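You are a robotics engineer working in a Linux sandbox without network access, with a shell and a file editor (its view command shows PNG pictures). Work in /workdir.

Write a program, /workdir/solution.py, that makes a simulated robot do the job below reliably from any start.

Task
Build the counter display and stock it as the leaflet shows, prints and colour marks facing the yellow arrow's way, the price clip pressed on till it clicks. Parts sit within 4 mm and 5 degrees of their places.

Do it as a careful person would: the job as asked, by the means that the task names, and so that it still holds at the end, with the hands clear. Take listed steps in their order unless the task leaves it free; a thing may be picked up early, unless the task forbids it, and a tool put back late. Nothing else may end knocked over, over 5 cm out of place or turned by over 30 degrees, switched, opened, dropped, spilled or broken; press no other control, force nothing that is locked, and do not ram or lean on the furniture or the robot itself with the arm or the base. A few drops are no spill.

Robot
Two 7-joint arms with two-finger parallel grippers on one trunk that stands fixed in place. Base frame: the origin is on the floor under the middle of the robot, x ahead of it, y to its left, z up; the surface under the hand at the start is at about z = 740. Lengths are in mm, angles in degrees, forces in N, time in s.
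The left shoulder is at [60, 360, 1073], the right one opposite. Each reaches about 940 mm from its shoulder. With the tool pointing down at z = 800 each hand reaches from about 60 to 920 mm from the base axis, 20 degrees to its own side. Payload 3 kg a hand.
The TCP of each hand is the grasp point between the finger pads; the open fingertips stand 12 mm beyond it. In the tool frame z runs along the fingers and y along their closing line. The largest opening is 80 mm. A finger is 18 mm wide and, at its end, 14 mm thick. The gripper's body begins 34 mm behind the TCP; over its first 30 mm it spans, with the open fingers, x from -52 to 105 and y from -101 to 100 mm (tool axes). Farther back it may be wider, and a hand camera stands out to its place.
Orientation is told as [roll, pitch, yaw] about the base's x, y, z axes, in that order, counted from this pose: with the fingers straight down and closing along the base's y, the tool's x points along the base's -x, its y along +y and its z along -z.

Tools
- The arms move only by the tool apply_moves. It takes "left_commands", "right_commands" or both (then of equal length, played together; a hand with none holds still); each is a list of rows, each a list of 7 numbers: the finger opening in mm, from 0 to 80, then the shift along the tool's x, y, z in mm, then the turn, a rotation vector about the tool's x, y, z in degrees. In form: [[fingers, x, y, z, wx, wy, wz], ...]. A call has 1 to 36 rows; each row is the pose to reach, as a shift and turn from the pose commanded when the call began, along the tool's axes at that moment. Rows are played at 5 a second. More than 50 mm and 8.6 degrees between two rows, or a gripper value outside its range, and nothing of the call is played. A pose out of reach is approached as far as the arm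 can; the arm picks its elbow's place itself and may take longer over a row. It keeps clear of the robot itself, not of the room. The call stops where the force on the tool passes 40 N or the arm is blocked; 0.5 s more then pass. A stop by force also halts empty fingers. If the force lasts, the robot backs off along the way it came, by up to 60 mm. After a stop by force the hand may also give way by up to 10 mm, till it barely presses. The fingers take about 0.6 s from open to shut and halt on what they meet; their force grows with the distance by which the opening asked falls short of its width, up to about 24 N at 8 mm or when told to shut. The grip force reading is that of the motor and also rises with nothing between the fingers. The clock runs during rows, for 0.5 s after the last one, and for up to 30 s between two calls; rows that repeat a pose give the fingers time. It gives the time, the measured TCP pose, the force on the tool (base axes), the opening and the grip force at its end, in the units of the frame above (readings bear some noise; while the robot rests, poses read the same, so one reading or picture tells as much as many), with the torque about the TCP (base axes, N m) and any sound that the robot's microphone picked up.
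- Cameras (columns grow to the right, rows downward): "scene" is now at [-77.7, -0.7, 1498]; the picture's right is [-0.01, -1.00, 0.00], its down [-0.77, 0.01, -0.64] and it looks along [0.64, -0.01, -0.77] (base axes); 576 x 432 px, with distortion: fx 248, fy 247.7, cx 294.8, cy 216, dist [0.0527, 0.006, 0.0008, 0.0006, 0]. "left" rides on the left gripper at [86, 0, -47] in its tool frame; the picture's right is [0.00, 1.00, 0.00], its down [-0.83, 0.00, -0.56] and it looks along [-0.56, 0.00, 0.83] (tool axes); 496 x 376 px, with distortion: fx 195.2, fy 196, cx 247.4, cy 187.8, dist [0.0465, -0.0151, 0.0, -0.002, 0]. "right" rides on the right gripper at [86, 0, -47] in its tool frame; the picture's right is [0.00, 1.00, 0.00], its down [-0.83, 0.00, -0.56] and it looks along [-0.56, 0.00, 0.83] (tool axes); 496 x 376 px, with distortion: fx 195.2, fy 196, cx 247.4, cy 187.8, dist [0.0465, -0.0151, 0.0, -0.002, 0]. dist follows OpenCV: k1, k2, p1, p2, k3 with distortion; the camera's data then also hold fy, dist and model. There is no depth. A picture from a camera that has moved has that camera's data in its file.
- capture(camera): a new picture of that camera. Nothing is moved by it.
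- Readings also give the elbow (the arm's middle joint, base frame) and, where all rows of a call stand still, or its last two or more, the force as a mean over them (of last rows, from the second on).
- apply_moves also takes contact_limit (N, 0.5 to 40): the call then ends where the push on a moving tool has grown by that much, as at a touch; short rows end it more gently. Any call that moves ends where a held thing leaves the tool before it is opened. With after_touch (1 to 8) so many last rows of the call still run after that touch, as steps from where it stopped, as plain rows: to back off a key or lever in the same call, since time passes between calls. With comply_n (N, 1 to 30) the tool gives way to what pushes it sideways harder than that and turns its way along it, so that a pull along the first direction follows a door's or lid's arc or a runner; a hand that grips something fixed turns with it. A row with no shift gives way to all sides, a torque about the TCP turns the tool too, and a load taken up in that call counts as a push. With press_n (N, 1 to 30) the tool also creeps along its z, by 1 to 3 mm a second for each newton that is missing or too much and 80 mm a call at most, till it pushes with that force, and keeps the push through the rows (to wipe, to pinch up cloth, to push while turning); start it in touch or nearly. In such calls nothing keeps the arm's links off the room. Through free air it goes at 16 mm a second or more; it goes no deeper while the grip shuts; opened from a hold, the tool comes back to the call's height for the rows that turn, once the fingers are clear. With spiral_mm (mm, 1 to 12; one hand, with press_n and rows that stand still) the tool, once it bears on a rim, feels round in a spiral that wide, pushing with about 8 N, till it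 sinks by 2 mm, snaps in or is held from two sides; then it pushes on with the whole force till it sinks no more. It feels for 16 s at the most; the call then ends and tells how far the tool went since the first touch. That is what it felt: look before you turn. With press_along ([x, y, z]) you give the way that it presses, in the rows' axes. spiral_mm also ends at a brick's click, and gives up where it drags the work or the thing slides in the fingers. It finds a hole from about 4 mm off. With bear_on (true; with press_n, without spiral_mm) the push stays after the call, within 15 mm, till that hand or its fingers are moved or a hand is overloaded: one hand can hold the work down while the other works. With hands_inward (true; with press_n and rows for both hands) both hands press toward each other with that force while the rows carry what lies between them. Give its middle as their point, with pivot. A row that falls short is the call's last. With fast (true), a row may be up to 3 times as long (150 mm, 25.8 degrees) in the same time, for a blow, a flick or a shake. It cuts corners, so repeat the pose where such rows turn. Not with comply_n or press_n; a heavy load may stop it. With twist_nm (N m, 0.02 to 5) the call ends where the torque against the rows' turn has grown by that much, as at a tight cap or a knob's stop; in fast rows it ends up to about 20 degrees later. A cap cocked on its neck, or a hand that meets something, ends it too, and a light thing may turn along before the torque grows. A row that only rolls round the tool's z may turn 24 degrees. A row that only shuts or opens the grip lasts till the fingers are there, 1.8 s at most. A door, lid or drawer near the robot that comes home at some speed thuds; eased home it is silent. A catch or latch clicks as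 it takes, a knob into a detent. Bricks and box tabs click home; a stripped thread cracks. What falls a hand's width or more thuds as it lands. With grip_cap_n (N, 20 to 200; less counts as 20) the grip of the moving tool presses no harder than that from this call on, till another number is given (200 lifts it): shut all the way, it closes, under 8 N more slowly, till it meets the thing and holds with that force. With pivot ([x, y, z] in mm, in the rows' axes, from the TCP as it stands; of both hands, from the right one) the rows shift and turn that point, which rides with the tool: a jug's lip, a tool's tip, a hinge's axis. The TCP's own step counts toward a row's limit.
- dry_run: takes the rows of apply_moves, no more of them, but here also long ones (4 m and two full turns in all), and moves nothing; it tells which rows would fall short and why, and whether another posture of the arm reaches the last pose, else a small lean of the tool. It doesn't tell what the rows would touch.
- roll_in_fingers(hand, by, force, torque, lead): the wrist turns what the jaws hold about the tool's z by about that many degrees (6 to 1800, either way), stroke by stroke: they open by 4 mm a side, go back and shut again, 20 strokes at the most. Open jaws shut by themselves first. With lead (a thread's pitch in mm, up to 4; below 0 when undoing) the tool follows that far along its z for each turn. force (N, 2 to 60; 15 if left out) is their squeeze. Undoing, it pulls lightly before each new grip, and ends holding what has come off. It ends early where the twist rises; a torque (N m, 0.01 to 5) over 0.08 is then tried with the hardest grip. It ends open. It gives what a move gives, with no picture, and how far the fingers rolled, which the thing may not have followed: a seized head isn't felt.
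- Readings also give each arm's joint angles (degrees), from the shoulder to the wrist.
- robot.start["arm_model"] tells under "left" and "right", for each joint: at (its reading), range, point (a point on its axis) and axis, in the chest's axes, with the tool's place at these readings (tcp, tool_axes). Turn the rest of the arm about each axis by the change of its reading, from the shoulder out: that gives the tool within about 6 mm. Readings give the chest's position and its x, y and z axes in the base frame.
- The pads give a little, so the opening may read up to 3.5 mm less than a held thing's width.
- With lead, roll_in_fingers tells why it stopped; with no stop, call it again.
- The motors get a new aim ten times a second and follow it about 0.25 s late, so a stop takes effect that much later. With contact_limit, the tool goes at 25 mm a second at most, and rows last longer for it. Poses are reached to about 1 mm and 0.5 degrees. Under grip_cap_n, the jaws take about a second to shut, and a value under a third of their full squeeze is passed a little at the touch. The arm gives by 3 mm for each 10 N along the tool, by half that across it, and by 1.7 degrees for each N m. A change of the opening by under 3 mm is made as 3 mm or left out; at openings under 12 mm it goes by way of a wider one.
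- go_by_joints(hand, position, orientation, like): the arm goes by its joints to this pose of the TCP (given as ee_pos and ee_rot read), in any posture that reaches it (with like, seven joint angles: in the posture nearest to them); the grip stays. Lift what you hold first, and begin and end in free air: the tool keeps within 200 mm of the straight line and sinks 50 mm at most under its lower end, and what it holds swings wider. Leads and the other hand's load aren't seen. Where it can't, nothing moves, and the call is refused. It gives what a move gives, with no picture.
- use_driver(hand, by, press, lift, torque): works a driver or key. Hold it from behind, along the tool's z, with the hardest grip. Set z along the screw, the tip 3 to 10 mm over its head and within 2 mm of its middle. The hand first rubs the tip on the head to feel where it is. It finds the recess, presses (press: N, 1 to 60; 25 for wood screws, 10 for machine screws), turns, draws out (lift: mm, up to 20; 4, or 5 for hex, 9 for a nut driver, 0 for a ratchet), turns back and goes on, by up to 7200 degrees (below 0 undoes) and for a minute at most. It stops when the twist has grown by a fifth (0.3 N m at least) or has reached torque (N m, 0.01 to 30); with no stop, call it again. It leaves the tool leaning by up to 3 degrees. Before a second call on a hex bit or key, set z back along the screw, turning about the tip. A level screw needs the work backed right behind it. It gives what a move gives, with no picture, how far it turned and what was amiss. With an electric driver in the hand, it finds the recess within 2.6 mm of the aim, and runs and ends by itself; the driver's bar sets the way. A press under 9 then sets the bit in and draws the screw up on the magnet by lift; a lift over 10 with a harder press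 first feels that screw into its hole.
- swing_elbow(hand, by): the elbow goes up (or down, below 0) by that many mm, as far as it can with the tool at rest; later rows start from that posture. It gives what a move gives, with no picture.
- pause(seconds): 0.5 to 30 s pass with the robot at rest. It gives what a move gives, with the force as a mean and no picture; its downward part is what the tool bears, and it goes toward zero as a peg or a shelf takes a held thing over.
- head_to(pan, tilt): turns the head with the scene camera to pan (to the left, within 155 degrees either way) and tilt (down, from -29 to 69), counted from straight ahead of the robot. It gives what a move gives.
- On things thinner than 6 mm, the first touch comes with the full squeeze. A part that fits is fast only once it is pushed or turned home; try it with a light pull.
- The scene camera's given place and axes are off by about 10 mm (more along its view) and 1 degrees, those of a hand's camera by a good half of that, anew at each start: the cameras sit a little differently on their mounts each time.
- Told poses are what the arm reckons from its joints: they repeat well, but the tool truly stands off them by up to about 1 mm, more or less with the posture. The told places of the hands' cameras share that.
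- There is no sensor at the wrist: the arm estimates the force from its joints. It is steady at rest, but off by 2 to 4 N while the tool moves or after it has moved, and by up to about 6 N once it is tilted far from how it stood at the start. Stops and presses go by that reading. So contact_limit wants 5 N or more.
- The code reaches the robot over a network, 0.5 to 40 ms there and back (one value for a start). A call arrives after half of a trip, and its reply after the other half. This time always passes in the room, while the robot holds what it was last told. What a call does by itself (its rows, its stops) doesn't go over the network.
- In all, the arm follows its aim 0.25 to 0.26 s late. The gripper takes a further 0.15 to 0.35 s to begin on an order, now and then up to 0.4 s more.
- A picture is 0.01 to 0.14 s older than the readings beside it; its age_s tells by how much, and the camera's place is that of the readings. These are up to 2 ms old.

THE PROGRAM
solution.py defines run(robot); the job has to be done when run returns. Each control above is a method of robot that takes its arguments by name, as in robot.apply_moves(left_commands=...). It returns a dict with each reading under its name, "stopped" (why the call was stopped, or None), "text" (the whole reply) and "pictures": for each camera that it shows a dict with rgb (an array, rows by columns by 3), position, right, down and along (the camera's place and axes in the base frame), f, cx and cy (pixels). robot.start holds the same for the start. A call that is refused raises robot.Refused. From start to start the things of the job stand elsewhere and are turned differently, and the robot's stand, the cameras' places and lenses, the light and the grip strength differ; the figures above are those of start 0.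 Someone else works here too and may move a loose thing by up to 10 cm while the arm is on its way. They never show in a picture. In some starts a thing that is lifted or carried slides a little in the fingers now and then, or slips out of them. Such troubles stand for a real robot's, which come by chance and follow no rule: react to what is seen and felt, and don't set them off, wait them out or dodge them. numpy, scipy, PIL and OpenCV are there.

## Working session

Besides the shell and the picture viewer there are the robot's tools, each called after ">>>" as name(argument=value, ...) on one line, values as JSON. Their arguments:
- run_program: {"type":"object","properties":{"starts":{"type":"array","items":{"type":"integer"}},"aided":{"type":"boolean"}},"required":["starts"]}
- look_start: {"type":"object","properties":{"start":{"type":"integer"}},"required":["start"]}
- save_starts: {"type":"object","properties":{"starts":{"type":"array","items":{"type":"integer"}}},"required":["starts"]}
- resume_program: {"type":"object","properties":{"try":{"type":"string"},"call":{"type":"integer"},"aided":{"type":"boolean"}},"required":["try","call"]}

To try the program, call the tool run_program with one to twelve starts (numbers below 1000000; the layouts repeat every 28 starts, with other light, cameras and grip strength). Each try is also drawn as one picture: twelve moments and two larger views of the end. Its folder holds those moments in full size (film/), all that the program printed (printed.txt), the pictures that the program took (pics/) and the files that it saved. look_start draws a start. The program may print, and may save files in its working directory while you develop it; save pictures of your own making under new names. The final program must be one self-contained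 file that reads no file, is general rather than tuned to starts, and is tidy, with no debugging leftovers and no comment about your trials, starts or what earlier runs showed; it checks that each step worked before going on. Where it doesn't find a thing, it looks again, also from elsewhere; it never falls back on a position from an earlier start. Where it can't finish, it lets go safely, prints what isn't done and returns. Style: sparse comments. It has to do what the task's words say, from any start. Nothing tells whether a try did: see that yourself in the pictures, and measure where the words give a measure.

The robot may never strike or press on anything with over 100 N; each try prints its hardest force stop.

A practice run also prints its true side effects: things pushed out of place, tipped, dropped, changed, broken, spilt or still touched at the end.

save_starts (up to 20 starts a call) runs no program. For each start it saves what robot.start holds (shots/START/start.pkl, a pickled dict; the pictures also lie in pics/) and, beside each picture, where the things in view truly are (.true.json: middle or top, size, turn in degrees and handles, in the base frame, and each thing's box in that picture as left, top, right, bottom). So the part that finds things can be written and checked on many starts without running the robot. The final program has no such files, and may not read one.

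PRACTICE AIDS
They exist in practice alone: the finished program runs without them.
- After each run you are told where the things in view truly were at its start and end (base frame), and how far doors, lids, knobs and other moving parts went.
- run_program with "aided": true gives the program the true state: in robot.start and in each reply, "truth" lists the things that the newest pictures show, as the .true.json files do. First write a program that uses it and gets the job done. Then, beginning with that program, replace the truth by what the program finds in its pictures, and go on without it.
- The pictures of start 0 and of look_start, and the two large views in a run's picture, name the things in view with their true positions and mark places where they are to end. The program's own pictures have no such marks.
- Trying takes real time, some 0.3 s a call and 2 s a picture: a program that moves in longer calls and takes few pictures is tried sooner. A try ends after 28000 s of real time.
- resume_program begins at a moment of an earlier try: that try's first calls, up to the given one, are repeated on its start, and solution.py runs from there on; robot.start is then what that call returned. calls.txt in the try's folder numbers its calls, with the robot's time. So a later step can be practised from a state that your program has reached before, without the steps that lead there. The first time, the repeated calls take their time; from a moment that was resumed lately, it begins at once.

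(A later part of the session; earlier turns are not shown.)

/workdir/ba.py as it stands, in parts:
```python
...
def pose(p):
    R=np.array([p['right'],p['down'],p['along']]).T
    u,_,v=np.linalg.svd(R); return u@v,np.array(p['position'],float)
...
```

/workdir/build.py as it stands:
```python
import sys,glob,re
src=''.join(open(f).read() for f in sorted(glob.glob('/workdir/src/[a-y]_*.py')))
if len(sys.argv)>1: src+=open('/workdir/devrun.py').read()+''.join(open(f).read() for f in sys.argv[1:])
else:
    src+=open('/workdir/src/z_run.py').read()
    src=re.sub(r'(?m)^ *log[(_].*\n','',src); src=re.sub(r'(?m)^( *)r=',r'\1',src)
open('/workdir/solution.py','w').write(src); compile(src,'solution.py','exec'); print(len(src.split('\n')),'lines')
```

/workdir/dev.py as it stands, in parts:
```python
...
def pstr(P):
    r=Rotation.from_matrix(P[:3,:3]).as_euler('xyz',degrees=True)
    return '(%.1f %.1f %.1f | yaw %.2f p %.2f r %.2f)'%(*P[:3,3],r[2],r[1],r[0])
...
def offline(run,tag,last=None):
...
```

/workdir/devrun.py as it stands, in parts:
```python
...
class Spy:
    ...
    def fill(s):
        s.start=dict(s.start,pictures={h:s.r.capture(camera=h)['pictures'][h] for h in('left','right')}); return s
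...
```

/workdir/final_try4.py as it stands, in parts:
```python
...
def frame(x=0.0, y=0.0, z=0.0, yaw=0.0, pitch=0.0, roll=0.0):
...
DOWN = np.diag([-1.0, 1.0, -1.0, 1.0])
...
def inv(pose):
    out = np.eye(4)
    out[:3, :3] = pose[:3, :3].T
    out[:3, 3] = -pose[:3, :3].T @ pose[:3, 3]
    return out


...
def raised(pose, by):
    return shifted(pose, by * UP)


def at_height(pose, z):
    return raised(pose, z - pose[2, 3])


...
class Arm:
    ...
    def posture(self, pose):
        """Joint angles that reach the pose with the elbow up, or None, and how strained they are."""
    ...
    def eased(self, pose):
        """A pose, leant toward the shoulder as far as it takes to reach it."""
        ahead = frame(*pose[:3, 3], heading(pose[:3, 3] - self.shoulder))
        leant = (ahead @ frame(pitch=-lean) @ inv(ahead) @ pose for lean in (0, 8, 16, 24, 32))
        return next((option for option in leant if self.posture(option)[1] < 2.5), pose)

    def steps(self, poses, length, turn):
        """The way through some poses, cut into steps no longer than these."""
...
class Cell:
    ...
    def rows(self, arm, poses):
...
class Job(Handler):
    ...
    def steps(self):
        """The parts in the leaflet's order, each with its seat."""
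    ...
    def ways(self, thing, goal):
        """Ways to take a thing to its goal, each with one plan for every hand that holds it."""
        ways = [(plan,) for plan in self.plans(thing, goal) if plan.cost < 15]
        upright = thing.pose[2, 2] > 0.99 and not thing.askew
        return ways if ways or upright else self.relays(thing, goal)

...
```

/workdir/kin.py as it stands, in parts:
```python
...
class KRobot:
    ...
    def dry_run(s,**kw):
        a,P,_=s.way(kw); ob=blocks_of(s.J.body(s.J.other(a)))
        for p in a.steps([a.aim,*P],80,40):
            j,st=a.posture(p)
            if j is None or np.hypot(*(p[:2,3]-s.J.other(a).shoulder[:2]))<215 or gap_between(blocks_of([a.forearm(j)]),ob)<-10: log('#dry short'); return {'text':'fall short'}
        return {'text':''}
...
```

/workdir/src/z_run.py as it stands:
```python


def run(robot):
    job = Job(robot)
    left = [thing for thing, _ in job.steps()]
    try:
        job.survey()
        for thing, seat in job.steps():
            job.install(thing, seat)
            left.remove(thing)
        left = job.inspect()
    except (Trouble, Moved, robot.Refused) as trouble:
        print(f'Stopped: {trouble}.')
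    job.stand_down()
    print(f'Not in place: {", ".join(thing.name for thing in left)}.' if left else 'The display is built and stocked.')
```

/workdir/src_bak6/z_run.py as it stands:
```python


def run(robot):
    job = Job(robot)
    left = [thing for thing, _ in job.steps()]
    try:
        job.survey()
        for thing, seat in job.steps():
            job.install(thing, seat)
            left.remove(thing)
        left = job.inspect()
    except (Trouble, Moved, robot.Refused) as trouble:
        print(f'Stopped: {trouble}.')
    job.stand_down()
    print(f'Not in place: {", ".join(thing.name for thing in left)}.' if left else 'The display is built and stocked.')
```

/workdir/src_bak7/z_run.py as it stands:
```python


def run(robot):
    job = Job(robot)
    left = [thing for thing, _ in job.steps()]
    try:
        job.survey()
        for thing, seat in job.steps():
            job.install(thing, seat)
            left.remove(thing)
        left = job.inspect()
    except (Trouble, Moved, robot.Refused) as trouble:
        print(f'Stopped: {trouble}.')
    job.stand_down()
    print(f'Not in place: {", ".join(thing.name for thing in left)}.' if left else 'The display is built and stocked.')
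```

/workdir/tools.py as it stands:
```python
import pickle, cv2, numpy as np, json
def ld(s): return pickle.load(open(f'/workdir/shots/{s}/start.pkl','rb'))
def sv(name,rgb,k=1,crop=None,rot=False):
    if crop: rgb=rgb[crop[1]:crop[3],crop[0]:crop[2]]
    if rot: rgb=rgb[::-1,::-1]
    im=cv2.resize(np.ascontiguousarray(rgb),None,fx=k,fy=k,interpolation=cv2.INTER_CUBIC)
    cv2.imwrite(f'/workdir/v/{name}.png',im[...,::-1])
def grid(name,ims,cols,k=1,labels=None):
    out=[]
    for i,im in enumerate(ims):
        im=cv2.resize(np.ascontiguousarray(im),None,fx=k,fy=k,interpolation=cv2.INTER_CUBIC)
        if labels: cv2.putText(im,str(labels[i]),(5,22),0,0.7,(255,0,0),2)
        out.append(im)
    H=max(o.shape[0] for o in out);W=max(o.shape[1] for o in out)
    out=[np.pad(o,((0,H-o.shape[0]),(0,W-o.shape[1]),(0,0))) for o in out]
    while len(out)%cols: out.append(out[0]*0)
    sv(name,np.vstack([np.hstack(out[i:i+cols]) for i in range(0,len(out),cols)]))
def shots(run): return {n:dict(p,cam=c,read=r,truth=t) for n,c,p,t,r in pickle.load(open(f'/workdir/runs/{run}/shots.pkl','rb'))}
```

>>> run_program(starts=[224,225,226,227,228,229,231,232,234,236,237,238])

```text
start 224: the program ran to its end; ended at 1107 s after 668 calls; force stops 0; side effects: none; picture: runs/057_start224/film.png
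truly, at the start (base frame, mm): display base middle [482.0, 32.0, 758.0], turned -92.0 degrees; stepped wing middle [484.0, 394.0, 849.0], turned -97.0 degrees; stepped wing middle [479.0, 360.0, 849.0], turned -97.0 degrees; back brace middle [470.0, 290.0, 777.0], turned -7.0 degrees; header card middle [475.0, 325.0, 799.0], turned -7.0 degrees; round topper middle [384.0, 246.0, 785.0], turned -7.0 degrees; lip balm tier middle [562.0, -260.0, 762.0], turned -90.0 degrees; lip balm carton middle [368.0, -260.0, 785.0], turned -90.0 degrees; lip balm carton middle [368.0, -148.0, 785.0], turned -90.0 degrees; lip balm carton middle [395.0, -436.0, 776.0], turned 140.0 degrees; serum tier middle [628.0, -260.0, 762.0], turned -90.0 degrees; serum bottle middle [368.0, -316.0, 788.0], turned -90.0 degrees; serum bottle middle [426.0, -293.0, 788.0], turned -90.0 degrees; serum bottle middle [584.0, -431.0, 779.0], turned -147.0 degrees; cream tier middle [496.0, -260.0, 762.0], turned -90.0 degrees; cream carton middle [426.0, -359.0, 791.0], turned -90.0 degrees
truly, at the end (base frame, mm): display base middle [484.0, 34.0, 758.0], turned -93.0 degrees; stepped wing middle [492.0, -78.0, 844.0], turned -93.0 degrees; stepped wing middle [502.0, 144.0, 844.0], turned -93.0 degrees; back brace middle [580.0, 29.0, 812.0], turned -93.0 degrees; header card middle [560.0, 31.0, 942.0], turned -93.0 degrees; round topper middle [556.0, -44.0, 990.0], turned -93.0 degrees; lip balm tier middle [428.0, 36.0, 793.0], turned -93.0 degrees; lip balm carton middle [431.0, 102.0, 822.0], turned -93.0 degrees; lip balm carton middle [428.0, 36.0, 822.0], turned -92.0 degrees; lip balm carton middle [426.0, -30.0, 822.0], turned -93.0 degrees; serum tier middle [477.0,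 34.0, 829.0], turned -93.0 degrees; serum bottle middle [480.0, 100.0, 861.0], turned 103.0 degrees; serum bottle middle [477.0, 34.0, 861.0], turned 109.0 degrees; serum bottle middle [474.0, -31.0, 861.0], turned -58.0 degrees; cream tier middle [526.0, 32.0, 865.0], turned -93.0 degrees; cream carton middle [529.0, 98.0, 900.0], turned -93.0 degrees
Looking again, as the base is not where it was.
The display is built and stocked.

start 225: the program ran to its end; ended at 1067 s after 654 calls; force stops 0; side effects: none; picture: runs/057_start225/film.png
truly, at the start (base frame, mm): display base middle [451.0, -10.0, 758.0], turned -90.0 degrees; stepped wing middle [461.0, 356.0, 849.0], turned -95.0 degrees; stepped wing middle [458.0, 322.0, 849.0], turned -95.0 degrees; back brace middle [452.0, 252.0, 777.0], turned -5.0 degrees; header card middle [455.0, 287.0, 799.0], turned -5.0 degrees; round topper middle [367.0, 204.0, 785.0], turned -5.0 degrees; lip balm tier middle [504.0, -294.0, 762.0], turned -87.0 degrees; lip balm carton middle [310.0, -305.0, 785.0], turned -87.0 degrees; lip balm carton middle [304.0, -193.0, 785.0], turned -87.0 degrees; lip balm carton middle [316.0, -416.0, 785.0], turned -87.0 degrees; serum tier middle [570.0, -291.0, 762.0], turned -87.0 degrees; serum bottle middle [313.0, -360.0, 788.0], turned -87.0 degrees; serum bottle middle [370.0, -334.0, 788.0], turned -87.0 degrees; serum bottle middle [311.0, -486.0, 779.0], turned -48.0 degrees; cream tier middle [438.0, -298.0, 762.0], turned -87.0 degrees; cream carton middle [371.0, -488.0, 782.0], turned -152.0 degrees
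truly, at the end (base frame, mm): display base middle [454.0, -10.0, 758.0], turned -89.0 degrees; stepped wing middle [468.0, -121.0, 844.0], turned -89.0 degrees; stepped wing middle [466.0, 102.0, 844.0], turned -89.0 degrees; back brace middle [550.0, -8.0, 812.0], turned -89.0 degrees; header card middle [530.0, -8.0, 942.0], turned -89.0 degrees; round topper middle [530.0, -83.0, 990.0], turned -89.0 degrees; lip balm tier middle [399.0, -10.0, 793.0], turned -89.0 degrees; lip balm carton middle [398.0, 55.0, 822.0], turned -89.0 degrees; lip balm carton middle [399.0, -10.0, 822.0], turned -89.0 degrees; lip balm carton middle [400.0, -76.0, 822.0], turned -89.0 degrees; serum tier middle [447.0, -10.0, 829.0], turned -89.0 degrees; serum bottle middle [446.0, 57.0, 861.0], turned 94.0 degrees; serum bottle middle [446.0, -9.0, 861.0], turned 125.0 degrees; serum bottle middle [447.0, -75.0, 861.0], turned 157.0 degrees; cream tier middle [497.0, -9.0, 865.0], turned -89.0 degrees; cream carton middle [497.0, 57.0, 900.0], turned -89.0 degrees
The display is built and stocked.

start 226: the program ran to its end; ended at 1011 s after 629 calls; force stops 0; side effects: none; picture: runs/057_start226/film.png
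truly, at the start (base frame, mm): display base middle [452.0, 150.0, 758.0], turned -91.0 degrees; stepped wing middle [465.0, 507.0, 849.0], turned -101.0 degrees; stepped wing middle [459.0, 474.0, 849.0], turned -101.0 degrees; back brace middle [445.0, 405.0, 777.0], turned -11.0 degrees; header card middle [452.0, 439.0, 799.0], turned -11.0 degrees; round topper middle [356.0, 366.0, 785.0], turned -11.0 degrees; lip balm tier middle [503.0, -145.0, 762.0], turned -89.0 degrees; lip balm carton middle [309.0, -149.0, 785.0], turned -89.0 degrees; lip balm carton middle [307.0, -37.0, 785.0], turned -89.0 degrees; lip balm carton middle [311.0, -261.0, 785.0], turned -89.0 degrees; serum tier middle [569.0, -144.0, 762.0], turned -89.0 degrees; serum bottle middle [310.0, -205.0, 788.0], turned -89.0 degrees; serum bottle middle [368.0, -181.0, 788.0], turned -89.0 degrees; serum bottle middle [308.0, -93.0, 788.0], turned -89.0 degrees; cream tier middle [437.0, -146.0, 762.0], turned -89.0 degrees; cream carton middle [379.0, -337.0, 782.0], turned 161.0 degrees
truly, at the end (base frame, mm): display base middle [453.0, 150.0, 758.0], turned -91.0 degrees; stepped wing middle [462.0, 38.0, 844.0], turned -91.0 degrees; stepped wing middle [468.0, 261.0, 844.0], turned -91.0 degrees; header card middle [528.0, 149.0, 942.0], turned -91.0 degrees; round topper middle [526.0, 74.0, 990.0], turned -91.0 degrees; lip balm tier middle [396.0, 151.0, 793.0], turned -91.0 degrees; lip balm carton middle [398.0, 217.0, 822.0], turned -92.0 degrees; lip balm carton middle [397.0, 151.0, 822.0], turned -91.0 degrees; lip balm carton middle [395.0, 85.0, 822.0], turned -91.0 degrees; serum tier middle [445.0, 150.0, 829.0], turned -91.0 degrees; serum bottle middle [447.0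, 216.0, 861.0], turned 166.0 degrees; serum bottle middle [445.0, 151.0, 861.0], turned 79.0 degrees; serum bottle middle [444.0, 84.0, 861.0], turned -159.0 degrees; cream tier middle [494.0, 150.0, 865.0], turned -91.0 degrees; cream carton middle [494.0, 216.0, 900.0], turned -91.0 degrees; cream carton middle [494.0, 150.0, 900.0], turned -91.0 degrees
The display is built and stocked.

start 227: the program ran to its end; ended at 1156 s after 698 calls; force stops 0; side effects: none; picture: runs/057_start227/film.png
truly, at the start (base frame, mm): display base middle [432.0, 21.0, 758.0], turned -89.0 degrees; stepped wing middle [416.0, 392.0, 849.0], turned -83.0 degrees; stepped wing middle [420.0, 358.0, 849.0], turned -83.0 degrees; back brace middle [427.0, 288.0, 777.0], turned 7.0 degrees; header card middle [423.0, 323.0, 799.0], turned 7.0 degrees; round topper middle [354.0, 224.0, 785.0], turned 7.0 degrees; lip balm tier middle [512.0, -260.0, 762.0], turned -90.0 degrees; lip balm carton middle [318.0, -260.0, 785.0], turned -90.0 degrees; lip balm carton middle [318.0, -148.0, 785.0], turned -90.0 degrees; lip balm carton middle [364.0, -460.0, 751.0], turned 173.0 degrees; serum tier middle [578.0, -260.0, 762.0], turned -90.0 degrees; serum bottle middle [318.0, -316.0, 788.0], turned -90.0 degrees; serum bottle middle [376.0, -293.0, 788.0], turned -90.0 degrees; serum bottle middle [318.0, -204.0, 788.0], turned -90.0 degrees; cream tier middle [446.0, -260.0, 762.0], turned -90.0 degrees; cream carton middle [289.0, -433.0, 782.0], turned 84.0 degrees
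truly, at the end (base frame, mm): display base middle [437.0, 20.0, 758.0], turned -90.0 degrees; stepped wing middle [450.0, -92.0, 844.0], turned -90.0 degrees; stepped wing middle [449.0, 131.0, 844.0], turned -90.0 degrees; back brace middle [533.0, 20.0, 812.0], turned -90.0 degrees; header card middle [513.0, 20.0, 942.0], turned -90.0 degrees; round topper middle [513.0, -55.0, 990.0], turned -89.0 degrees; lip balm tier middle [381.0, 20.0, 793.0], turned -90.0 degrees; lip balm carton middle [381.0, 86.0, 822.0], turned -89.0 degrees; lip balm carton middle [381.0, 19.0, 822.0], turned -89.0 degrees; lip balm carton middle [382.0, -47.0, 822.0], turned -90.0 degrees; serum tier middle [431.0, 20.0, 829.0], turned -90.0 degrees; serum bottle middle [431.0, 85.0, 861.0], turned 102.0 degrees; serum bottle middle [431.0, 20.0, 861.0], turned 82.0 degrees; serum bottle middle [431.0, -47.0, 861.0], turned -167.0 degrees; cream tier middle [480.0, 21.0, 865.0], turned -90.0 degrees; cream carton middle [480.0, 86.0, 900.0], turned -90.0 degrees
The display is built and stocked.

start 228: the program ran to its end; ended at 1178 s after 715 calls; force stops 0; side effects: none; picture: runs/057_start228/film.png
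truly, at the start (base frame, mm): display base middle [543.0, 72.0, 758.0], turned -92.0 degrees; stepped wing middle [499.0, 441.0, 849.0], turned -89.0 degrees; stepped wing middle [500.0, 406.0, 849.0], turned -89.0 degrees; back brace middle [500.0, 336.0, 777.0], turned 1.0 degrees; header card middle [500.0, 371.0, 799.0], turned 1.0 degrees; round topper middle [420.0, 280.0, 785.0], turned 1.0 degrees; lip balm tier middle [612.0, -210.0, 762.0], turned -90.0 degrees; lip balm carton middle [418.0, -210.0, 785.0], turned -90.0 degrees; lip balm carton middle [418.0, -98.0, 785.0], turned -90.0 degrees; lip balm carton middle [418.0, -322.0, 785.0], turned -90.0 degrees; serum tier middle [678.0, -210.0, 762.0], turned -90.0 degrees; serum bottle middle [418.0, -266.0, 788.0], turned -90.0 degrees; serum bottle middle [476.0, -243.0, 788.0], turned -90.0 degrees; serum bottle middle [418.0, -154.0, 788.0], turned -90.0 degrees; cream tier middle [546.0, -210.0, 762.0], turned -90.0 degrees; cream carton middle [505.0, -378.0, 782.0], turned -31.0 degrees
truly, at the end (base frame, mm): display base middle [543.0, 71.0, 758.0], turned -92.0 degrees; stepped wing middle [552.0, -41.0, 844.0], turned -92.0 degrees; stepped wing middle [559.0, 182.0, 844.0], turned -92.0 degrees; back brace middle [639.0, 68.0, 812.0], turned -92.0 degrees; header card middle [618.0, 69.0, 942.0], turned -92.0 degrees; round topper middle [615.0, -4.0, 990.0], turned -91.0 degrees; lip balm tier middle [487.0, 74.0, 793.0], turned -92.0 degrees; lip balm carton middle [490.0, 139.0, 822.0], turned -92.0 degrees; lip balm carton middle [488.0, 74.0, 822.0], turned -92.0 degrees; lip balm carton middle [486.0, 8.0, 822.0], turned -92.0 degrees; serum tier middle [536.0, 72.0, 829.0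], turned -92.0 degrees; serum bottle middle [538.0, 137.0, 861.0], turned 93.0 degrees; serum bottle middle [536.0, 72.0, 861.0], turned 96.0 degrees; serum bottle middle [534.0, 7.0, 861.0], turned 36.0 degrees; cream tier middle [585.0, 70.0, 865.0], turned -92.0 degrees; cream carton middle [587.0, 136.0, 900.0], turned -92.0 degrees
Looking again, as the clip has left the fingers.
Looking again, as the cream tier is not where it was.
The display is built and stocked.

start 229: the program ran to its end; ended at 1078 s after 677 calls; force stops 0; side effects: none; picture: runs/057_start229/film.png
truly, at the start (base frame, mm): display base middle [672.0, -13.0, 758.0], turned -101.0 degrees; stepped wing middle [665.0, 363.0, 849.0], turned -99.0 degrees; stepped wing middle [660.0, 329.0, 849.0], turned -99.0 degrees; back brace middle [649.0, 260.0, 777.0], turned -9.0 degrees; header card middle [654.0, 295.0, 799.0], turned -9.0 degrees; round topper middle [562.0, 218.0, 785.0], turned -9.0 degrees; lip balm tier middle [712.0, -310.0, 762.0], turned -90.0 degrees; lip balm carton middle [518.0, -310.0, 785.0], turned -90.0 degrees; lip balm carton middle [518.0, -198.0, 785.0], turned -90.0 degrees; lip balm carton middle [559.0, -515.0, 751.0], turned 1.0 degrees; serum tier middle [778.0, -310.0, 762.0], turned -90.0 degrees; serum bottle middle [518.0, -366.0, 788.0], turned -90.0 degrees; serum bottle middle [576.0, -343.0, 788.0], turned -90.0 degrees; serum bottle middle [682.0, -485.0, 779.0], turned -120.0 degrees; cream tier middle [646.0, -310.0, 762.0], turned -90.0 degrees; cream carton middle [484.0, -483.0, 782.0], turned -163.0 degrees
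truly, at the end (base frame, mm): display base middle [674.0, -13.0, 758.0], turned -100.0 degrees; stepped wing middle [666.0, -124.0, 844.0], turned -100.0 degrees; stepped wing middle [705.0, 95.0, 844.0], turned -100.0 degrees; back brace middle [768.0, -29.0, 812.0], turned -100.0 degrees; header card middle [747.0, -26.0, 942.0], turned -100.0 degrees; round topper middle [734.0, -98.0, 990.0], turned -100.0 degrees; lip balm tier middle [619.0, -3.0, 793.0], turned -100.0 degrees; lip balm carton middle [630.0, 62.0, 822.0], turned -100.0 degrees; lip balm carton middle [619.0, -2.0, 822.0], turned -100.0 degrees; lip balm carton middle [607.0, -68.0, 822.0], turned -100.0 degrees; serum tier middle [666.0, -12.0, 829.0], turned -100.0 degrees; serum bottle middle [677.0, 53.0, 861.0], turned 90.0 degrees; serum bottle middle [666.0, -12.0, 861.0], turned 90.0 degrees; serum bottle middle [655.0, -76.0, 861.0], turned 99.0 degrees; cream tier middle [715.0, -20.0, 865.0], turned -100.0 degrees; cream carton middle [727.0, 44.0, 900.0], turned -100.0 degrees
The display is built and stocked.

start 231: the program ran to its end; ended at 1178 s after 725 calls; force stops 0; side effects: none; picture: runs/057_start231/film.png
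truly, at the start (base frame, mm): display base middle [351.0, 92.0, 758.0], turned -83.0 degrees; stepped wing middle [395.0, 478.0, 849.0], turned -92.0 degrees; stepped wing middle [393.0, 444.0, 849.0], turned -92.0 degrees; back brace middle [391.0, 373.0, 777.0], turned -2.0 degrees; header card middle [392.0, 408.0, 799.0], turned -2.0 degrees; round topper middle [309.0, 321.0, 785.0], turned -2.0 degrees; lip balm tier middle [453.0, -202.0, 762.0], turned -89.0 degrees; lip balm carton middle [259.0, -204.0, 785.0], turned -89.0 degrees; lip balm carton middle [258.0, -92.0, 785.0], turned -89.0 degrees; lip balm carton middle [288.0, -384.0, 776.0], turned -46.0 degrees; serum tier middle [519.0, -202.0, 762.0], turned -89.0 degrees; serum bottle middle [259.0, -260.0, 788.0], turned -89.0 degrees; serum bottle middle [317.0, -237.0, 788.0], turned -89.0 degrees; serum bottle middle [258.0, -148.0, 788.0], turned -89.0 degrees; cream tier middle [387.0, -203.0, 762.0], turned -89.0 degrees; cream carton middle [387.0, -389.0, 782.0], turned -130.0 degrees
truly, at the end (base frame, mm): display base middle [353.0, 97.0, 758.0], turned -83.0 degrees; stepped wing middle [378.0, -12.0, 844.0], turned -83.0 degrees; stepped wing middle [353.0, 210.0, 844.0], turned -83.0 degrees; header card middle [428.0, 106.0, 942.0], turned -84.0 degrees; round topper middle [437.0, 31.0, 990.0], turned -84.0 degrees; lip balm tier middle [298.0, 91.0, 793.0], turned -84.0 degrees; lip balm carton middle [291.0, 156.0, 822.0], turned -84.0 degrees; lip balm carton middle [298.0, 90.0, 822.0], turned -84.0 degrees; lip balm carton middle [305.0, 25.0, 822.0], turned -84.0 degrees; serum tier middle [346.0, 96.0, 829.0], turned -84.0 degrees; serum bottle middle [339.0,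 161.0, 861.0], turned -126.0 degrees; serum bottle middle [345.0, 96.0, 861.0], turned 94.0 degrees; serum bottle middle [352.0, 31.0, 861.0], turned -157.0 degrees; cream tier middle [395.0, 102.0, 865.0], turned -84.0 degrees; cream carton middle [387.0, 167.0, 900.0], turned -84.0 degrees; cream carton middle [395.0, 102.0, 900.0], turned -84.0 degrees
The display is built and stocked.

start 232: the program ran to its end; ended at 1052 s after 666 calls; force stops 0; side effects: none; picture: runs/057_start232/film.png
truly, at the start (base frame, mm): display base middle [526.0, 24.0, 758.0], turned -90.0 degrees; stepped wing middle [547.0, 387.0, 849.0], turned -105.0 degrees; stepped wing middle [538.0, 354.0, 849.0], turned -105.0 degrees; back brace middle [519.0, 286.0, 777.0], turned -15.0 degrees; header card middle [529.0, 320.0, 799.0], turned -15.0 degrees; round topper middle [428.0, 254.0, 785.0], turned -15.0 degrees; lip balm tier middle [604.0, -302.0, 762.0], turned -90.0 degrees; lip balm carton middle [410.0, -304.0, 785.0], turned -90.0 degrees; lip balm carton middle [409.0, -192.0, 785.0], turned -90.0 degrees; lip balm carton middle [478.0, -480.0, 776.0], turned -109.0 degrees; serum tier middle [670.0, -302.0, 762.0], turned -90.0 degrees; serum bottle middle [411.0, -360.0, 788.0], turned -90.0 degrees; serum bottle middle [469.0, -336.0, 788.0], turned -90.0 degrees; serum bottle middle [410.0, -248.0, 788.0], turned -90.0 degrees; cream tier middle [538.0, -303.0, 762.0], turned -90.0 degrees; cream carton middle [537.0, -513.0, 753.0], turned -14.0 degrees
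truly, at the end (base frame, mm): display base middle [524.0, 23.0, 758.0], turned -90.0 degrees; stepped wing middle [534.0, -88.0, 844.0], turned -90.0 degrees; stepped wing middle [536.0, 135.0, 844.0], turned -90.0 degrees; back brace middle [618.0, 23.0, 812.0], turned -90.0 degrees; header card middle [598.0, 22.0, 942.0], turned -90.0 degrees; round topper middle [597.0, -52.0, 990.0], turned -90.0 degrees; lip balm tier middle [465.0, 24.0, 793.0], turned -90.0 degrees; lip balm carton middle [465.0, 90.0, 822.0], turned -91.0 degrees; lip balm carton middle [465.0, 24.0, 822.0], turned -90.0 degrees; lip balm carton middle [465.0, -41.0, 822.0], turned -90.0 degrees; serum tier middle [514.0, 24.0, 829.0], turned -90.0 degrees; serum bottle middle [515.0, 90.0, 861.0], turned 96.0 degrees; serum bottle middle [513.0, 24.0, 861.0], turned 129.0 degrees; serum bottle middle [513.0, -42.0, 861.0], turned 91.0 degrees; cream tier middle [564.0, 23.0, 865.0], turned -91.0 degrees; cream carton middle [565.0, 88.0, 900.0], turned -91.0 degrees
The display is built and stocked.

start 234: the program ran to its end; ended at 970 s after 615 calls; force stops 0; side effects: none; picture: runs/057_start234/film.png
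truly, at the start (base frame, mm): display base middle [400.0, 140.0, 758.0], turned -90.0 degrees; stepped wing middle [354.0, 520.0, 849.0], turned -80.0 degrees; stepped wing middle [360.0, 484.0, 849.0], turned -80.0 degrees; back brace middle [372.0, 415.0, 777.0], turned 10.0 degrees; header card middle [366.0, 450.0, 799.0], turned 10.0 degrees; round topper middle [302.0, 347.0, 785.0], turned 10.0 degrees; lip balm tier middle [469.0, -149.0, 762.0], turned -90.0 degrees; lip balm carton middle [275.0, -149.0, 785.0], turned -90.0 degrees; lip balm carton middle [275.0, -37.0, 785.0], turned -90.0 degrees; lip balm carton middle [234.0, -314.0, 776.0], turned -45.0 degrees; serum tier middle [535.0, -149.0, 762.0], turned -90.0 degrees; serum bottle middle [275.0, -205.0, 788.0], turned -90.0 degrees; serum bottle middle [333.0, -182.0, 788.0], turned -90.0 degrees; serum bottle middle [275.0, -93.0, 788.0], turned -90.0 degrees; cream tier middle [397.0, -122.0, 762.0], turned 94.0 degrees; cream carton middle [381.0, -334.0, 782.0], turned 160.0 degrees
truly, at the end (base frame, mm): display base middle [404.0, 143.0, 758.0], turned -90.0 degrees; stepped wing middle [418.0, 31.0, 844.0], turned -90.0 degrees; stepped wing middle [416.0, 254.0, 844.0], turned -90.0 degrees; header card middle [287.0, 435.0, 799.0], turned 10.0 degrees; round topper middle [302.0, 347.0, 785.0], turned 10.0 degrees; lip balm tier middle [349.0, 142.0, 793.0], turned -89.0 degrees; lip balm carton middle [274.0, -150.0, 785.0], turned -90.0 degrees; lip balm carton middle [275.0, -37.0, 785.0], turned -90.0 degrees; lip balm carton middle [234.0, -314.0, 776.0], turned -45.0 degrees; serum tier middle [397.0, 144.0, 829.0], turned -89.0 degrees; serum bottle middle [396.0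, 210.0, 861.0], turned -152.0 degrees; serum bottle middle [397.0, 145.0, 861.0], turned 120.0 degrees; serum bottle middle [397.0, 78.0, 861.0], turned -177.0 degrees; cream tier middle [446.0, 143.0, 865.0], turned -90.0 degrees; cream carton middle [445.0, 209.0, 900.0], turned -90.0 degrees; cream carton middle [446.0, 143.0, 900.0], turned -89.0 degrees
Trying again, as there is no free way for the left hand.
Trying again, as there is no free way for the left hand.
Stopped: there is no free way for the left hand.
Not in place: pink lip balm, green lip balm, yellow lip balm, header, topper.

start 236: the program ran to its end; ended at 1041 s after 666 calls; force stops 0; side effects: none; picture: runs/057_start236/film.png
truly, at the start (base frame, mm): display base middle [527.0, 39.0, 758.0], turned -91.0 degrees; stepped wing middle [499.0, 410.0, 849.0], turned -101.0 degrees; stepped wing middle [493.0, 376.0, 849.0], turned -101.0 degrees; back brace middle [480.0, 307.0, 777.0], turned -11.0 degrees; header card middle [486.0, 341.0, 799.0], turned -11.0 degrees; round topper middle [391.0, 267.0, 785.0], turned -11.0 degrees; lip balm tier middle [562.0, -260.0, 762.0], turned -90.0 degrees; lip balm carton middle [368.0, -260.0, 785.0], turned -90.0 degrees; lip balm carton middle [368.0, -148.0, 785.0], turned -90.0 degrees; lip balm carton middle [345.0, -434.0, 776.0], turned 162.0 degrees; serum tier middle [628.0, -260.0, 762.0], turned -90.0 degrees; serum bottle middle [368.0, -316.0, 788.0], turned -90.0 degrees; serum bottle middle [426.0, -293.0, 788.0], turned -90.0 degrees; serum bottle middle [415.0, -433.0, 779.0], turned -116.0 degrees; cream tier middle [496.0, -260.0, 762.0], turned -90.0 degrees; cream carton middle [476.0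, -464.0, 753.0], turned -6.0 degrees
truly, at the end (base frame, mm): display base middle [527.0, 39.0, 758.0], turned -91.0 degrees; stepped wing middle [537.0, -72.0, 844.0], turned -91.0 degrees; stepped wing middle [542.0, 150.0, 844.0], turned -91.0 degrees; back brace middle [623.0, 37.0, 812.0], turned -91.0 degrees; header card middle [602.0, 38.0, 942.0], turned -91.0 degrees; round topper middle [600.0, -36.0, 990.0], turned -92.0 degrees; lip balm tier middle [470.0, 40.0, 793.0], turned -92.0 degrees; lip balm carton middle [472.0, 106.0, 822.0], turned -92.0 degrees; lip balm carton middle [470.0, 40.0, 822.0], turned -91.0 degrees; lip balm carton middle [468.0, -26.0, 822.0], turned -91.0 degrees; serum tier middle [520.0, 40.0, 829.0], turned -91.0 degrees; serum bottle middle [522.0, 105.0, 861.0], turned 85.0 degrees; serum bottle middle [520.0, 39.0, 861.0], turned 118.0 degrees; serum bottle middle [519.0, -26.0, 861.0], turned 89.0 degrees; cream tier middle [569.0, 38.0, 865.0], turned -91.0 degrees; cream carton middle [570.0, 104.0, 900.0], turned -91.0 degrees
The display is built and stocked.

start 237: the program ran to its end; ended at 1050 s after 651 calls; force stops 0; side effects: none; picture: runs/057_start237/film.png
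truly, at the start (base frame, mm): display base middle [531.0, 8.0, 758.0], turned -78.0 degrees; stepped wing middle [551.0, 391.0, 849.0], turned -102.0 degrees; stepped wing middle [543.0, 356.0, 849.0], turned -102.0 degrees; back brace middle [529.0, 288.0, 777.0], turned -12.0 degrees; header card middle [536.0, 322.0, 799.0], turned -12.0 degrees; round topper middle [439.0, 250.0, 785.0], turned -12.0 degrees; lip balm tier middle [598.0, -292.0, 762.0], turned -89.0 degrees; lip balm carton middle [404.0, -296.0, 785.0], turned -89.0 degrees; lip balm carton middle [402.0, -184.0, 785.0], turned -89.0 degrees; lip balm carton middle [477.0, -469.0, 776.0], turned 39.0 degrees; serum tier middle [664.0, -290.0, 762.0], turned -89.0 degrees; serum bottle middle [405.0, -352.0, 788.0], turned -89.0 degrees; serum bottle middle [463.0, -327.0, 788.0], turned -89.0 degrees; serum bottle middle [403.0, -240.0, 788.0], turned -89.0 degrees; cream tier middle [532.0, -293.0, 762.0], turned -89.0 degrees; cream carton middle [600.0, -487.0, 782.0], turned 174.0 degrees
truly, at the end (base frame, mm): display base middle [533.0, 9.0, 758.0], turned -78.0 degrees; stepped wing middle [568.0, -97.0, 844.0], turned -78.0 degrees; stepped wing middle [522.0, 121.0, 844.0], turned -78.0 degrees; back brace middle [626.0, 29.0, 812.0], turned -78.0 degrees; header card middle [606.0, 25.0, 942.0], turned -78.0 degrees; round topper middle [622.0, -48.0, 990.0], turned -78.0 degrees; lip balm tier middle [477.0, -2.0, 793.0], turned -78.0 degrees; lip balm carton middle [463.0, 63.0, 822.0], turned -78.0 degrees; lip balm carton middle [477.0, -2.0, 822.0], turned -77.0 degrees; lip balm carton middle [492.0, -66.0, 822.0], turned -78.0 degrees; serum tier middle [526.0,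 8.0, 829.0], turned -78.0 degrees; serum bottle middle [513.0, 73.0, 861.0], turned 126.0 degrees; serum bottle middle [526.0, 8.0, 861.0], turned 123.0 degrees; serum bottle middle [541.0, -56.0, 861.0], turned 107.0 degrees; cream tier middle [574.0, 19.0, 865.0], turned -78.0 degrees; cream carton middle [561.0, 84.0, 900.0], turned -78.0 degrees
Looking again, as the cream tier has left the fingers.
The display is built and stocked.

start 238: the program ran to its end; ended at 1085 s after 659 calls; force stops 0; side effects: none; picture: runs/057_start238/film.png
truly, at the start (base frame, mm): display base middle [387.0, 79.0, 758.0], turned -180.0 degrees; stepped wing middle [455.0, 466.0, 849.0], turned -94.0 degrees; stepped wing middle [453.0, 431.0, 849.0], turned -94.0 degrees; back brace middle [448.0, 361.0, 777.0], turned -4.0 degrees; header card middle [450.0, 396.0, 799.0], turned -4.0 degrees; round topper middle [365.0, 311.0, 785.0], turned -4.0 degrees; lip balm tier middle [512.0, -210.0, 762.0], turned -90.0 degrees; lip balm carton middle [318.0, -210.0, 785.0], turned -90.0 degrees; lip balm carton middle [318.0, -98.0, 785.0], turned -90.0 degrees; lip balm carton middle [432.0, -380.0, 776.0], turned 111.0 degrees; serum tier middle [578.0, -210.0, 762.0], turned -90.0 degrees; serum bottle middle [318.0, -266.0, 788.0], turned -90.0 degrees; serum bottle middle [376.0, -243.0, 788.0], turned -90.0 degrees; serum bottle middle [321.0, -409.0, 754.0], turned 180.0 degrees; cream tier middle [446.0, -210.0, 762.0], turned -90.0 degrees; cream carton middle [376.0, -309.0, 791.0], turned -90.0 degrees
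truly, at the end (base frame, mm): display base middle [386.0, 78.0, 758.0], turned -180.0 degrees; stepped wing middle [275.0, 65.0, 844.0], turned -180.0 degrees; stepped wing middle [498.0, 66.0, 844.0], turned -180.0 degrees; back brace middle [386.0, -17.0, 812.0], turned -180.0 degrees; header card middle [387.0, 3.0, 942.0], turned -180.0 degrees; round topper middle [310.0, 2.0, 990.0], turned -180.0 degrees; lip balm tier middle [386.0, 134.0, 793.0], turned -180.0 degrees; lip balm carton middle [452.0, 135.0, 822.0], turned -179.0 degrees; lip balm carton middle [386.0, 133.0, 822.0], turned -180.0 degrees; lip balm carton middle [320.0, 134.0, 822.0], turned -179.0 degrees; serum tier middle [386.0, 86.0, 829.0], turned 180.0 degrees; serum bottle middle [452.0, 86.0, 861.0], turned -55.0 degrees; serum bottle middle [387.0, 86.0, 861.0], turned 0.0 degrees; serum bottle middle [320.0, 87.0, 861.0], turned -150.0 degrees; cream tier middle [386.0, 37.0, 865.0], turned -180.0 degrees; cream carton middle [453.0, 38.0, 900.0], turned -180.0 degrees
The display is built and stocked.
```

View /workdir/runs/057_start234/film.png

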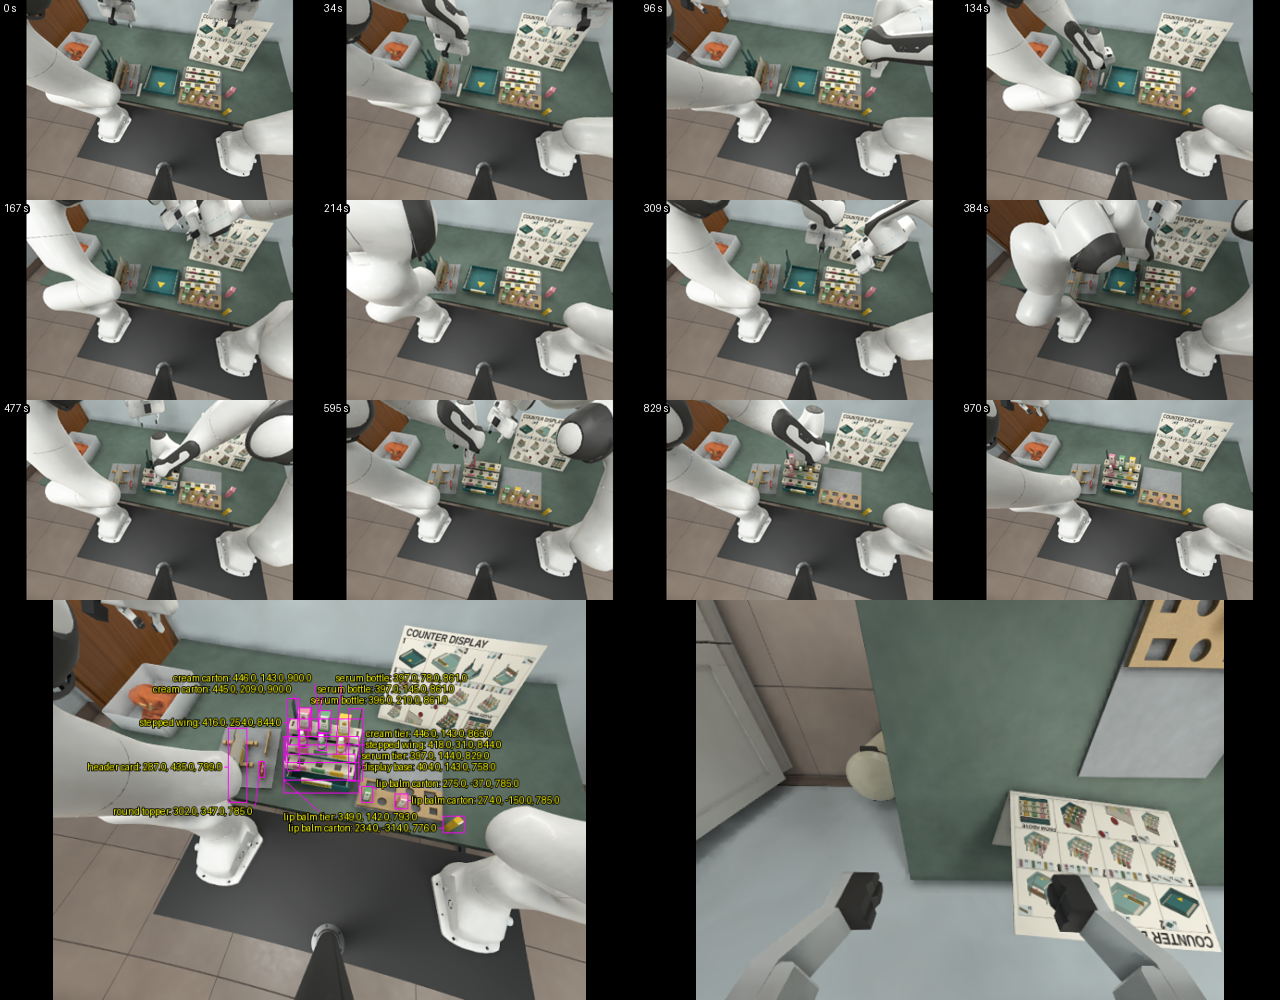

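```bash
cd /workdir; awk '{print $1,$2,$4}' runs/057_start234/calls.txt | tail -130 | awk '{if($3==p){n++}else{if(p)printf "%s-%s(%ss) %s x%d; ",f,l,t,p,n; p=$3;n=1;f=$1;t=$2} l=$1} END{printf "%s-%s %s x%d\n",f,l,p,n}'; python - <<'E'
import json,glob
fs=sorted(glob.glob(f'/workdir/runs/057_start234/pics/*.json'))[-14:]
print(' '.join(f.split('/')[-1][:-5]+str([int(v) for v in json.load(open(f))['position']]).replace(' ','') for f in fs))
E
```

```text
486-486(816.9s) apply_moves x1; 487-487(817.9s) pause x1; 488-488(818.8s) apply_moves x1; 489-490(818.9s) capture x2; 491-493(821.7s) apply_moves x3; 494-494(824.2s) capture x1; 495-495(825.4s) dry_run x1; 496-496(829.3s) apply_moves x1; 497-497(829.3s) dry_run x1; 498-499(833.8s) apply_moves x2; 500-500(835.4s) dry_run x1; 501-501(836.4s) apply_moves x1; 502-502(836.4s) dry_run x1; 503-504(841.5s) apply_moves x2; 505-505(843.5s) capture x1; 506-509(844.5s) apply_moves x4; 510-517(851.2s) dry_run x8; 518-518(853.4s) swing_elbow x1; 519-523(853.5s) dry_run x5; 524-524(857.4s) apply_moves x1; 525-525(857.4s) dry_run x1; 526-526(861.0s) apply_moves x1; 527-527(861.1s) dry_run x1; 528-528(865.2s) apply_moves x1; 529-529(865.2s) dry_run x1; 530-530(869.0s) apply_moves x1; 531-531(869.1s) dry_run x1; 532-532(872.9s) apply_moves x1; 533-537(872.9s) dry_run x5; 538-538(877.2s) apply_moves x1; 539-539(879.4s) dry_run x1; 540-540(883.9s) apply_moves x1; 541-541(883.9s) capture x1; 542-542(884.0s) dry_run x1; 543-543(888.5s) apply_moves x1; 544-544(890.5s) dry_run x1; 545-545(894.5s) apply_moves x1; 546-546(894.5s) capture x1; 547-547(895.1s) dry_run x1; 548-548(898.9s) apply_moves x1; 549-556(899.0s) dry_run x8; 557-557(901.2s) swing_elbow x1; 558-562(901.3s) dry_run x5; 563-563(905.1s) apply_moves x1; 564-564(905.2s) dry_run x1;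 565-565(908.6s) apply_moves x1; 566-570(908.7s) dry_run x5; 571-571(911.0s) apply_moves x1; 572-572(913.0s) dry_run x1; 573-573(917.6s) apply_moves x1; 574-574(917.6s) capture x1; 575-575(917.7s) dry_run x1; 576-576(922.0s) apply_moves x1; 577-577(924.3s) dry_run x1; 578-578(928.3s) apply_moves x1; 579-579(928.4s) capture x1; 580-580(928.9s) dry_run x1; 581-581(932.8s) apply_moves x1; 582-589(932.9s) dry_run x8; 590-590(934.5s) swing_elbow x1; 591-595(934.6s) dry_run x5; 596-596(938.5s) apply_moves x1; 597-597(938.5s) dry_run x1; 598-598(942.0s) apply_moves x1; 599-603(942.1s) dry_run x5; 604-604(950.8s) apply_moves x1; 605-605(950.8s) capture x1; 606-607(951.9s) apply_moves x2; 608-608(954.7s) pause x1; 609-611(955.9s) apply_moves x3; 612-612(958.4s) dry_run x1; 613-614(963.6s) apply_moves x2; 615-615 go_by_joints x1
507_left[483,145,939] 511_left[482,146,990] 519_left[277,-6,915] 528_right[396,-181,958] 529_left[484,80,976] 534_right[396,-181,958] 535_left[484,80,938] 539_left[484,81,987] 551_left[309,-148,951] 588_right[195,200,954] 593_right[250,-9,954] 621_right[194,198,953] 627_right[251,-10,953] 653_left[309,-148,925]
```

```bash
cd /workdir && cat > x10.py <<'E'
def run(robot):
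    J=Job(Spy(robot).fill()); a=J.left; a.asked=0
    print('left',pstr(a.pose@DOWN),a.joints,'right',pstr(J.right.pose@DOWN),J.right.joints)
    thing=frame(275,-149,749+14,-90); goal=frame(348,208,786,-89.3)
    H=goal@inv(thing)@a.pose; print('goal',pstr(H@DOWN),a.posture(H),a.posture(raised(H,40)))
    for z in (1000,1060,1120):
        way=[a.eased(at_height(a.pose,z)),a.eased(at_height(H,z)),raised(H,40),H]
        w=a.steps([a.aim,*way],2000,70)
        print(z,[pstr(p@DOWN) for p in w]); print(robot.dry_run(**J.rows(a,w))['text'][:700])
E
python build.py x10.py
```

```text
2805 lines
```

>>> resume_program(try="057_start234", call=509)

```text
start 234: the program ran to its end; ended at 851 s after 5 calls; force stops 0; side effects: cd pack00 is still touched; picture: runs/058_start234/film.png
truly, at the start (base frame, mm): display base middle [400.0, 140.0, 758.0], turned -90.0 degrees; stepped wing middle [354.0, 520.0, 849.0], turned -80.0 degrees; stepped wing middle [360.0, 484.0, 849.0], turned -80.0 degrees; back brace middle [372.0, 415.0, 777.0], turned 10.0 degrees; header card middle [366.0, 450.0, 799.0], turned 10.0 degrees; round topper middle [302.0, 347.0, 785.0], turned 10.0 degrees; lip balm tier middle [469.0, -149.0, 762.0], turned -90.0 degrees; lip balm carton middle [275.0, -149.0, 785.0], turned -90.0 degrees; lip balm carton middle [275.0, -37.0, 785.0], turned -90.0 degrees; lip balm carton middle [234.0, -314.0, 776.0], turned -45.0 degrees; serum tier middle [535.0, -149.0, 762.0], turned -90.0 degrees; serum bottle middle [275.0, -205.0, 788.0], turned -90.0 degrees; serum bottle middle [333.0, -182.0, 788.0], turned -90.0 degrees; serum bottle middle [275.0, -93.0, 788.0], turned -90.0 degrees; cream tier middle [397.0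, -122.0, 762.0], turned 94.0 degrees; cream carton middle [381.0, -334.0, 782.0], turned 160.0 degrees
truly, at the end (base frame, mm): display base middle [404.0, 143.0, 758.0], turned -90.0 degrees; stepped wing middle [418.0, 31.0, 844.0], turned -90.0 degrees; stepped wing middle [416.0, 254.0, 844.0], turned -90.0 degrees; lip balm tier middle [349.0, 142.0, 793.0], turned -89.0 degrees; lip balm carton middle [275.0, -149.0, 799.0], turned -90.0 degrees; lip balm carton middle [275.0, -37.0, 785.0], turned -90.0 degrees; lip balm carton middle [234.0, -314.0, 776.0], turned -45.0 degrees; serum tier middle [397.0, 144.0, 829.0], turned -89.0 degrees; serum bottle middle [396.0, 210.0, 861.0], turned -152.0 degrees; serum bottle middle [397.0, 145.0, 861.0], turned 120.0 degrees; serum bottle middle [397.0, 78.0, 861.0], turned -177.0 degrees; cream tier middle [446.0, 143.0, 865.0], turned -90.0 degrees; cream carton middle [445.0, 209.0, 900.0], turned -90.0 degrees; cream carton middle [446.0, 143.0, 900.0], turned -89.0 degrees; cream carton middle [446.0, 77.0, 900.0], turned -90.0 degrees; price clip middle [296.0, 142.0, 768.0], turned -90.0 degrees
left (274.6 -149.0 824.4 | 179.9 40.0 -0.1) [-46.9 -46.  123.1 132.2 -10.5  16.2 -83. ] right (427.5 -569.7 1140.1 | -0.2 0.1 -0.1) [-27.8 -24.2  -1.6 133.4  -0.9  70.9 -28.8]
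goal (347.6 208.0 847.4 | -179.4 40.0 -0.1) (array([  17.1,   -6.3,   12.4,  167.4, -132.3,   24.3,  -20.3]), 3.5199739267556263) (array([   6. ,  -17.3,   21.6,  169. , -124.6,   14.8,  -29.1]), 3.7349563524172007)
1000 ['(274.6 -149.0 1000.0 | 179.9 40.0 -0.1)', '(347.6 208.0 1000.0 | -179.4 40.0 -0.1)', '(347.6 208.0 887.4 | -179.4 40.0 -0.1)', '(347.6 208.0 847.4 | -179.4 40.0 -0.1)']
left hand would fall short: row 2, 3, 4 (row 2: the arm would meet the robot's body; short by 50.0 mm and 0.0 degrees; another posture of the arm reaches the last pose)
1060 ['(274.6 -149.0 1060.0 | 179.9 40.0 -0.1)', '(347.6 208.0 1060.0 | -179.4 40.0 -0.1)', '(347.6 208.0 887.4 | -179.4 40.0 -0.1)', '(347.6 208.0 847.4 | -179.4 40.0 -0.1)']
left hand would fall short: row 3, 4 (row 3: joint 4 at its end (1 is at the shoulder); short by 172.0 mm and 0.0 degrees; another posture of the arm reaches the last pose)
1120 ['(274.6 -149.0 1120.0 | 179.9 40.0 -0.1)', '(347.6 208.0 1120.0 | -179.4 40.0 -0.1)', '(347.6 208.0 887.4 | -179.4 40.0 -0.1)', '(347.6 208.0 847.4 | -179.4 40.0 -0.1)']
left hand would fall short: row 3, 4 (row 3: the arm would meet the robot's body; short by 176.0 mm and 0.0 degrees; another posture of the arm reaches the last pose)
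```

```bash
cd /workdir && cat > t62.py <<'E'
from dev import *
for run in ('051_start178','048_start150'):
  J=offline(run,13)
  t,seat=list(J.steps())[13]
  print(run,pstr(J.base.pose),J.left.low,J.left.high)
  for w in J.ways(t,seat.goal())[:12]:
    p=w[0]; H=p.place@p.grasp.pose; j,s=p.arm.posture(raised(H,40))
    print(p.arm.name,'%.1f'%p.cost,pstr(H@DOWN),j,'%.1f'%s,'pick %.1f'%p.arm.posture(p.pick@p.grasp.pose)[1])
E
python t62.py 2>&1 | cut -c1-200; grep -h "plan pink lip" runs/051_start178/log.txt runs/048_start150/log.txt runs/049_start150/log.txt; grep -h "  plan" runs/04[08]*/log.txt runs/051*/log.txt | sed -E 's/.* (left|right) ([0-9.]+) .*/\2/' | awk '{h[int($1)]++} END{for(k=0;k<30;k++) if(h[k]) printf "%d:%d ",k,h[k]}'
```

```text
051_start178 (403.3 134.4 740.0 | yaw -91.10 p 0.00 r 0.00) [-164.  -99. -164.    6. -164.  -33. -209.] [164.  99. 164. 174. 164. 179. 119.]
left 8.9 (347.6 202.5 847.1 | yaw 179.35 p 39.59 r 0.11) [   6.44  -16.57   21.61  168.27 -125.63   14.26  -28.78] 3.6 pick 0.4
left 9.9 (344.4 202.6 850.9 | yaw 179.35 p 39.59 r 0.11) [   5.28  -18.26   22.97  168.85 -124.44   13.05  -29.55] 3.7 pick 0.4
left 10.8 (341.8 202.6 854.0 | yaw 179.35 p 39.59 r 0.11) [   4.25  -19.67   24.17  169.3  -123.47   11.98  -30.15] 3.8 pick 0.4
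048_start150 (403.1 139.8 740.0 | yaw -89.54 p 0.00 r 0.00) [-164.  -99. -164.    6. -164.  -33. -209.] [164.  99. 164. 174. 164. 179. 119.]
left 8.8 (346.4 206.7 846.5 | yaw -179.29 p 39.62 r -0.15) [   6.42  -17.07   21.39  169.02 -123.41   14.82  -29.98] 3.7 pick 0.4
left 9.8 (343.2 206.6 850.4 | yaw -179.29 p 39.62 r -0.15) [   5.09  -18.81   22.94  169.61 -122.13   13.53  -30.81] 3.9 pick 0.4
  plan pink lip balm left 8.9 (0.0 0.0 61.0 | -90.0 40.0 0.0) of 3
  plan pink lip balm left 8.8 (0.0 0.0 61.0 | -90.0 40.0 0.0) of 2
  plan pink lip balm left 8.8 (0.0 0.0 61.0 | -90.0 40.0 0.0) of 2
  plan pink lip balm left 8.8 (0.0 0.0 61.0 | -90.0 40.0 0.0) of 2
  plan pink lip balm left 8.8 (0.0 0.0 61.0 | -90.0 40.0 0.0) of 2
0:120 1:220 2:125 3:62 4:58 5:49 6:27 7:17 8:12 9:7 10:4 11:2 12:5 13:2 14:5 15:1 17:1 19:1 21:14 22:21 24:1 
```

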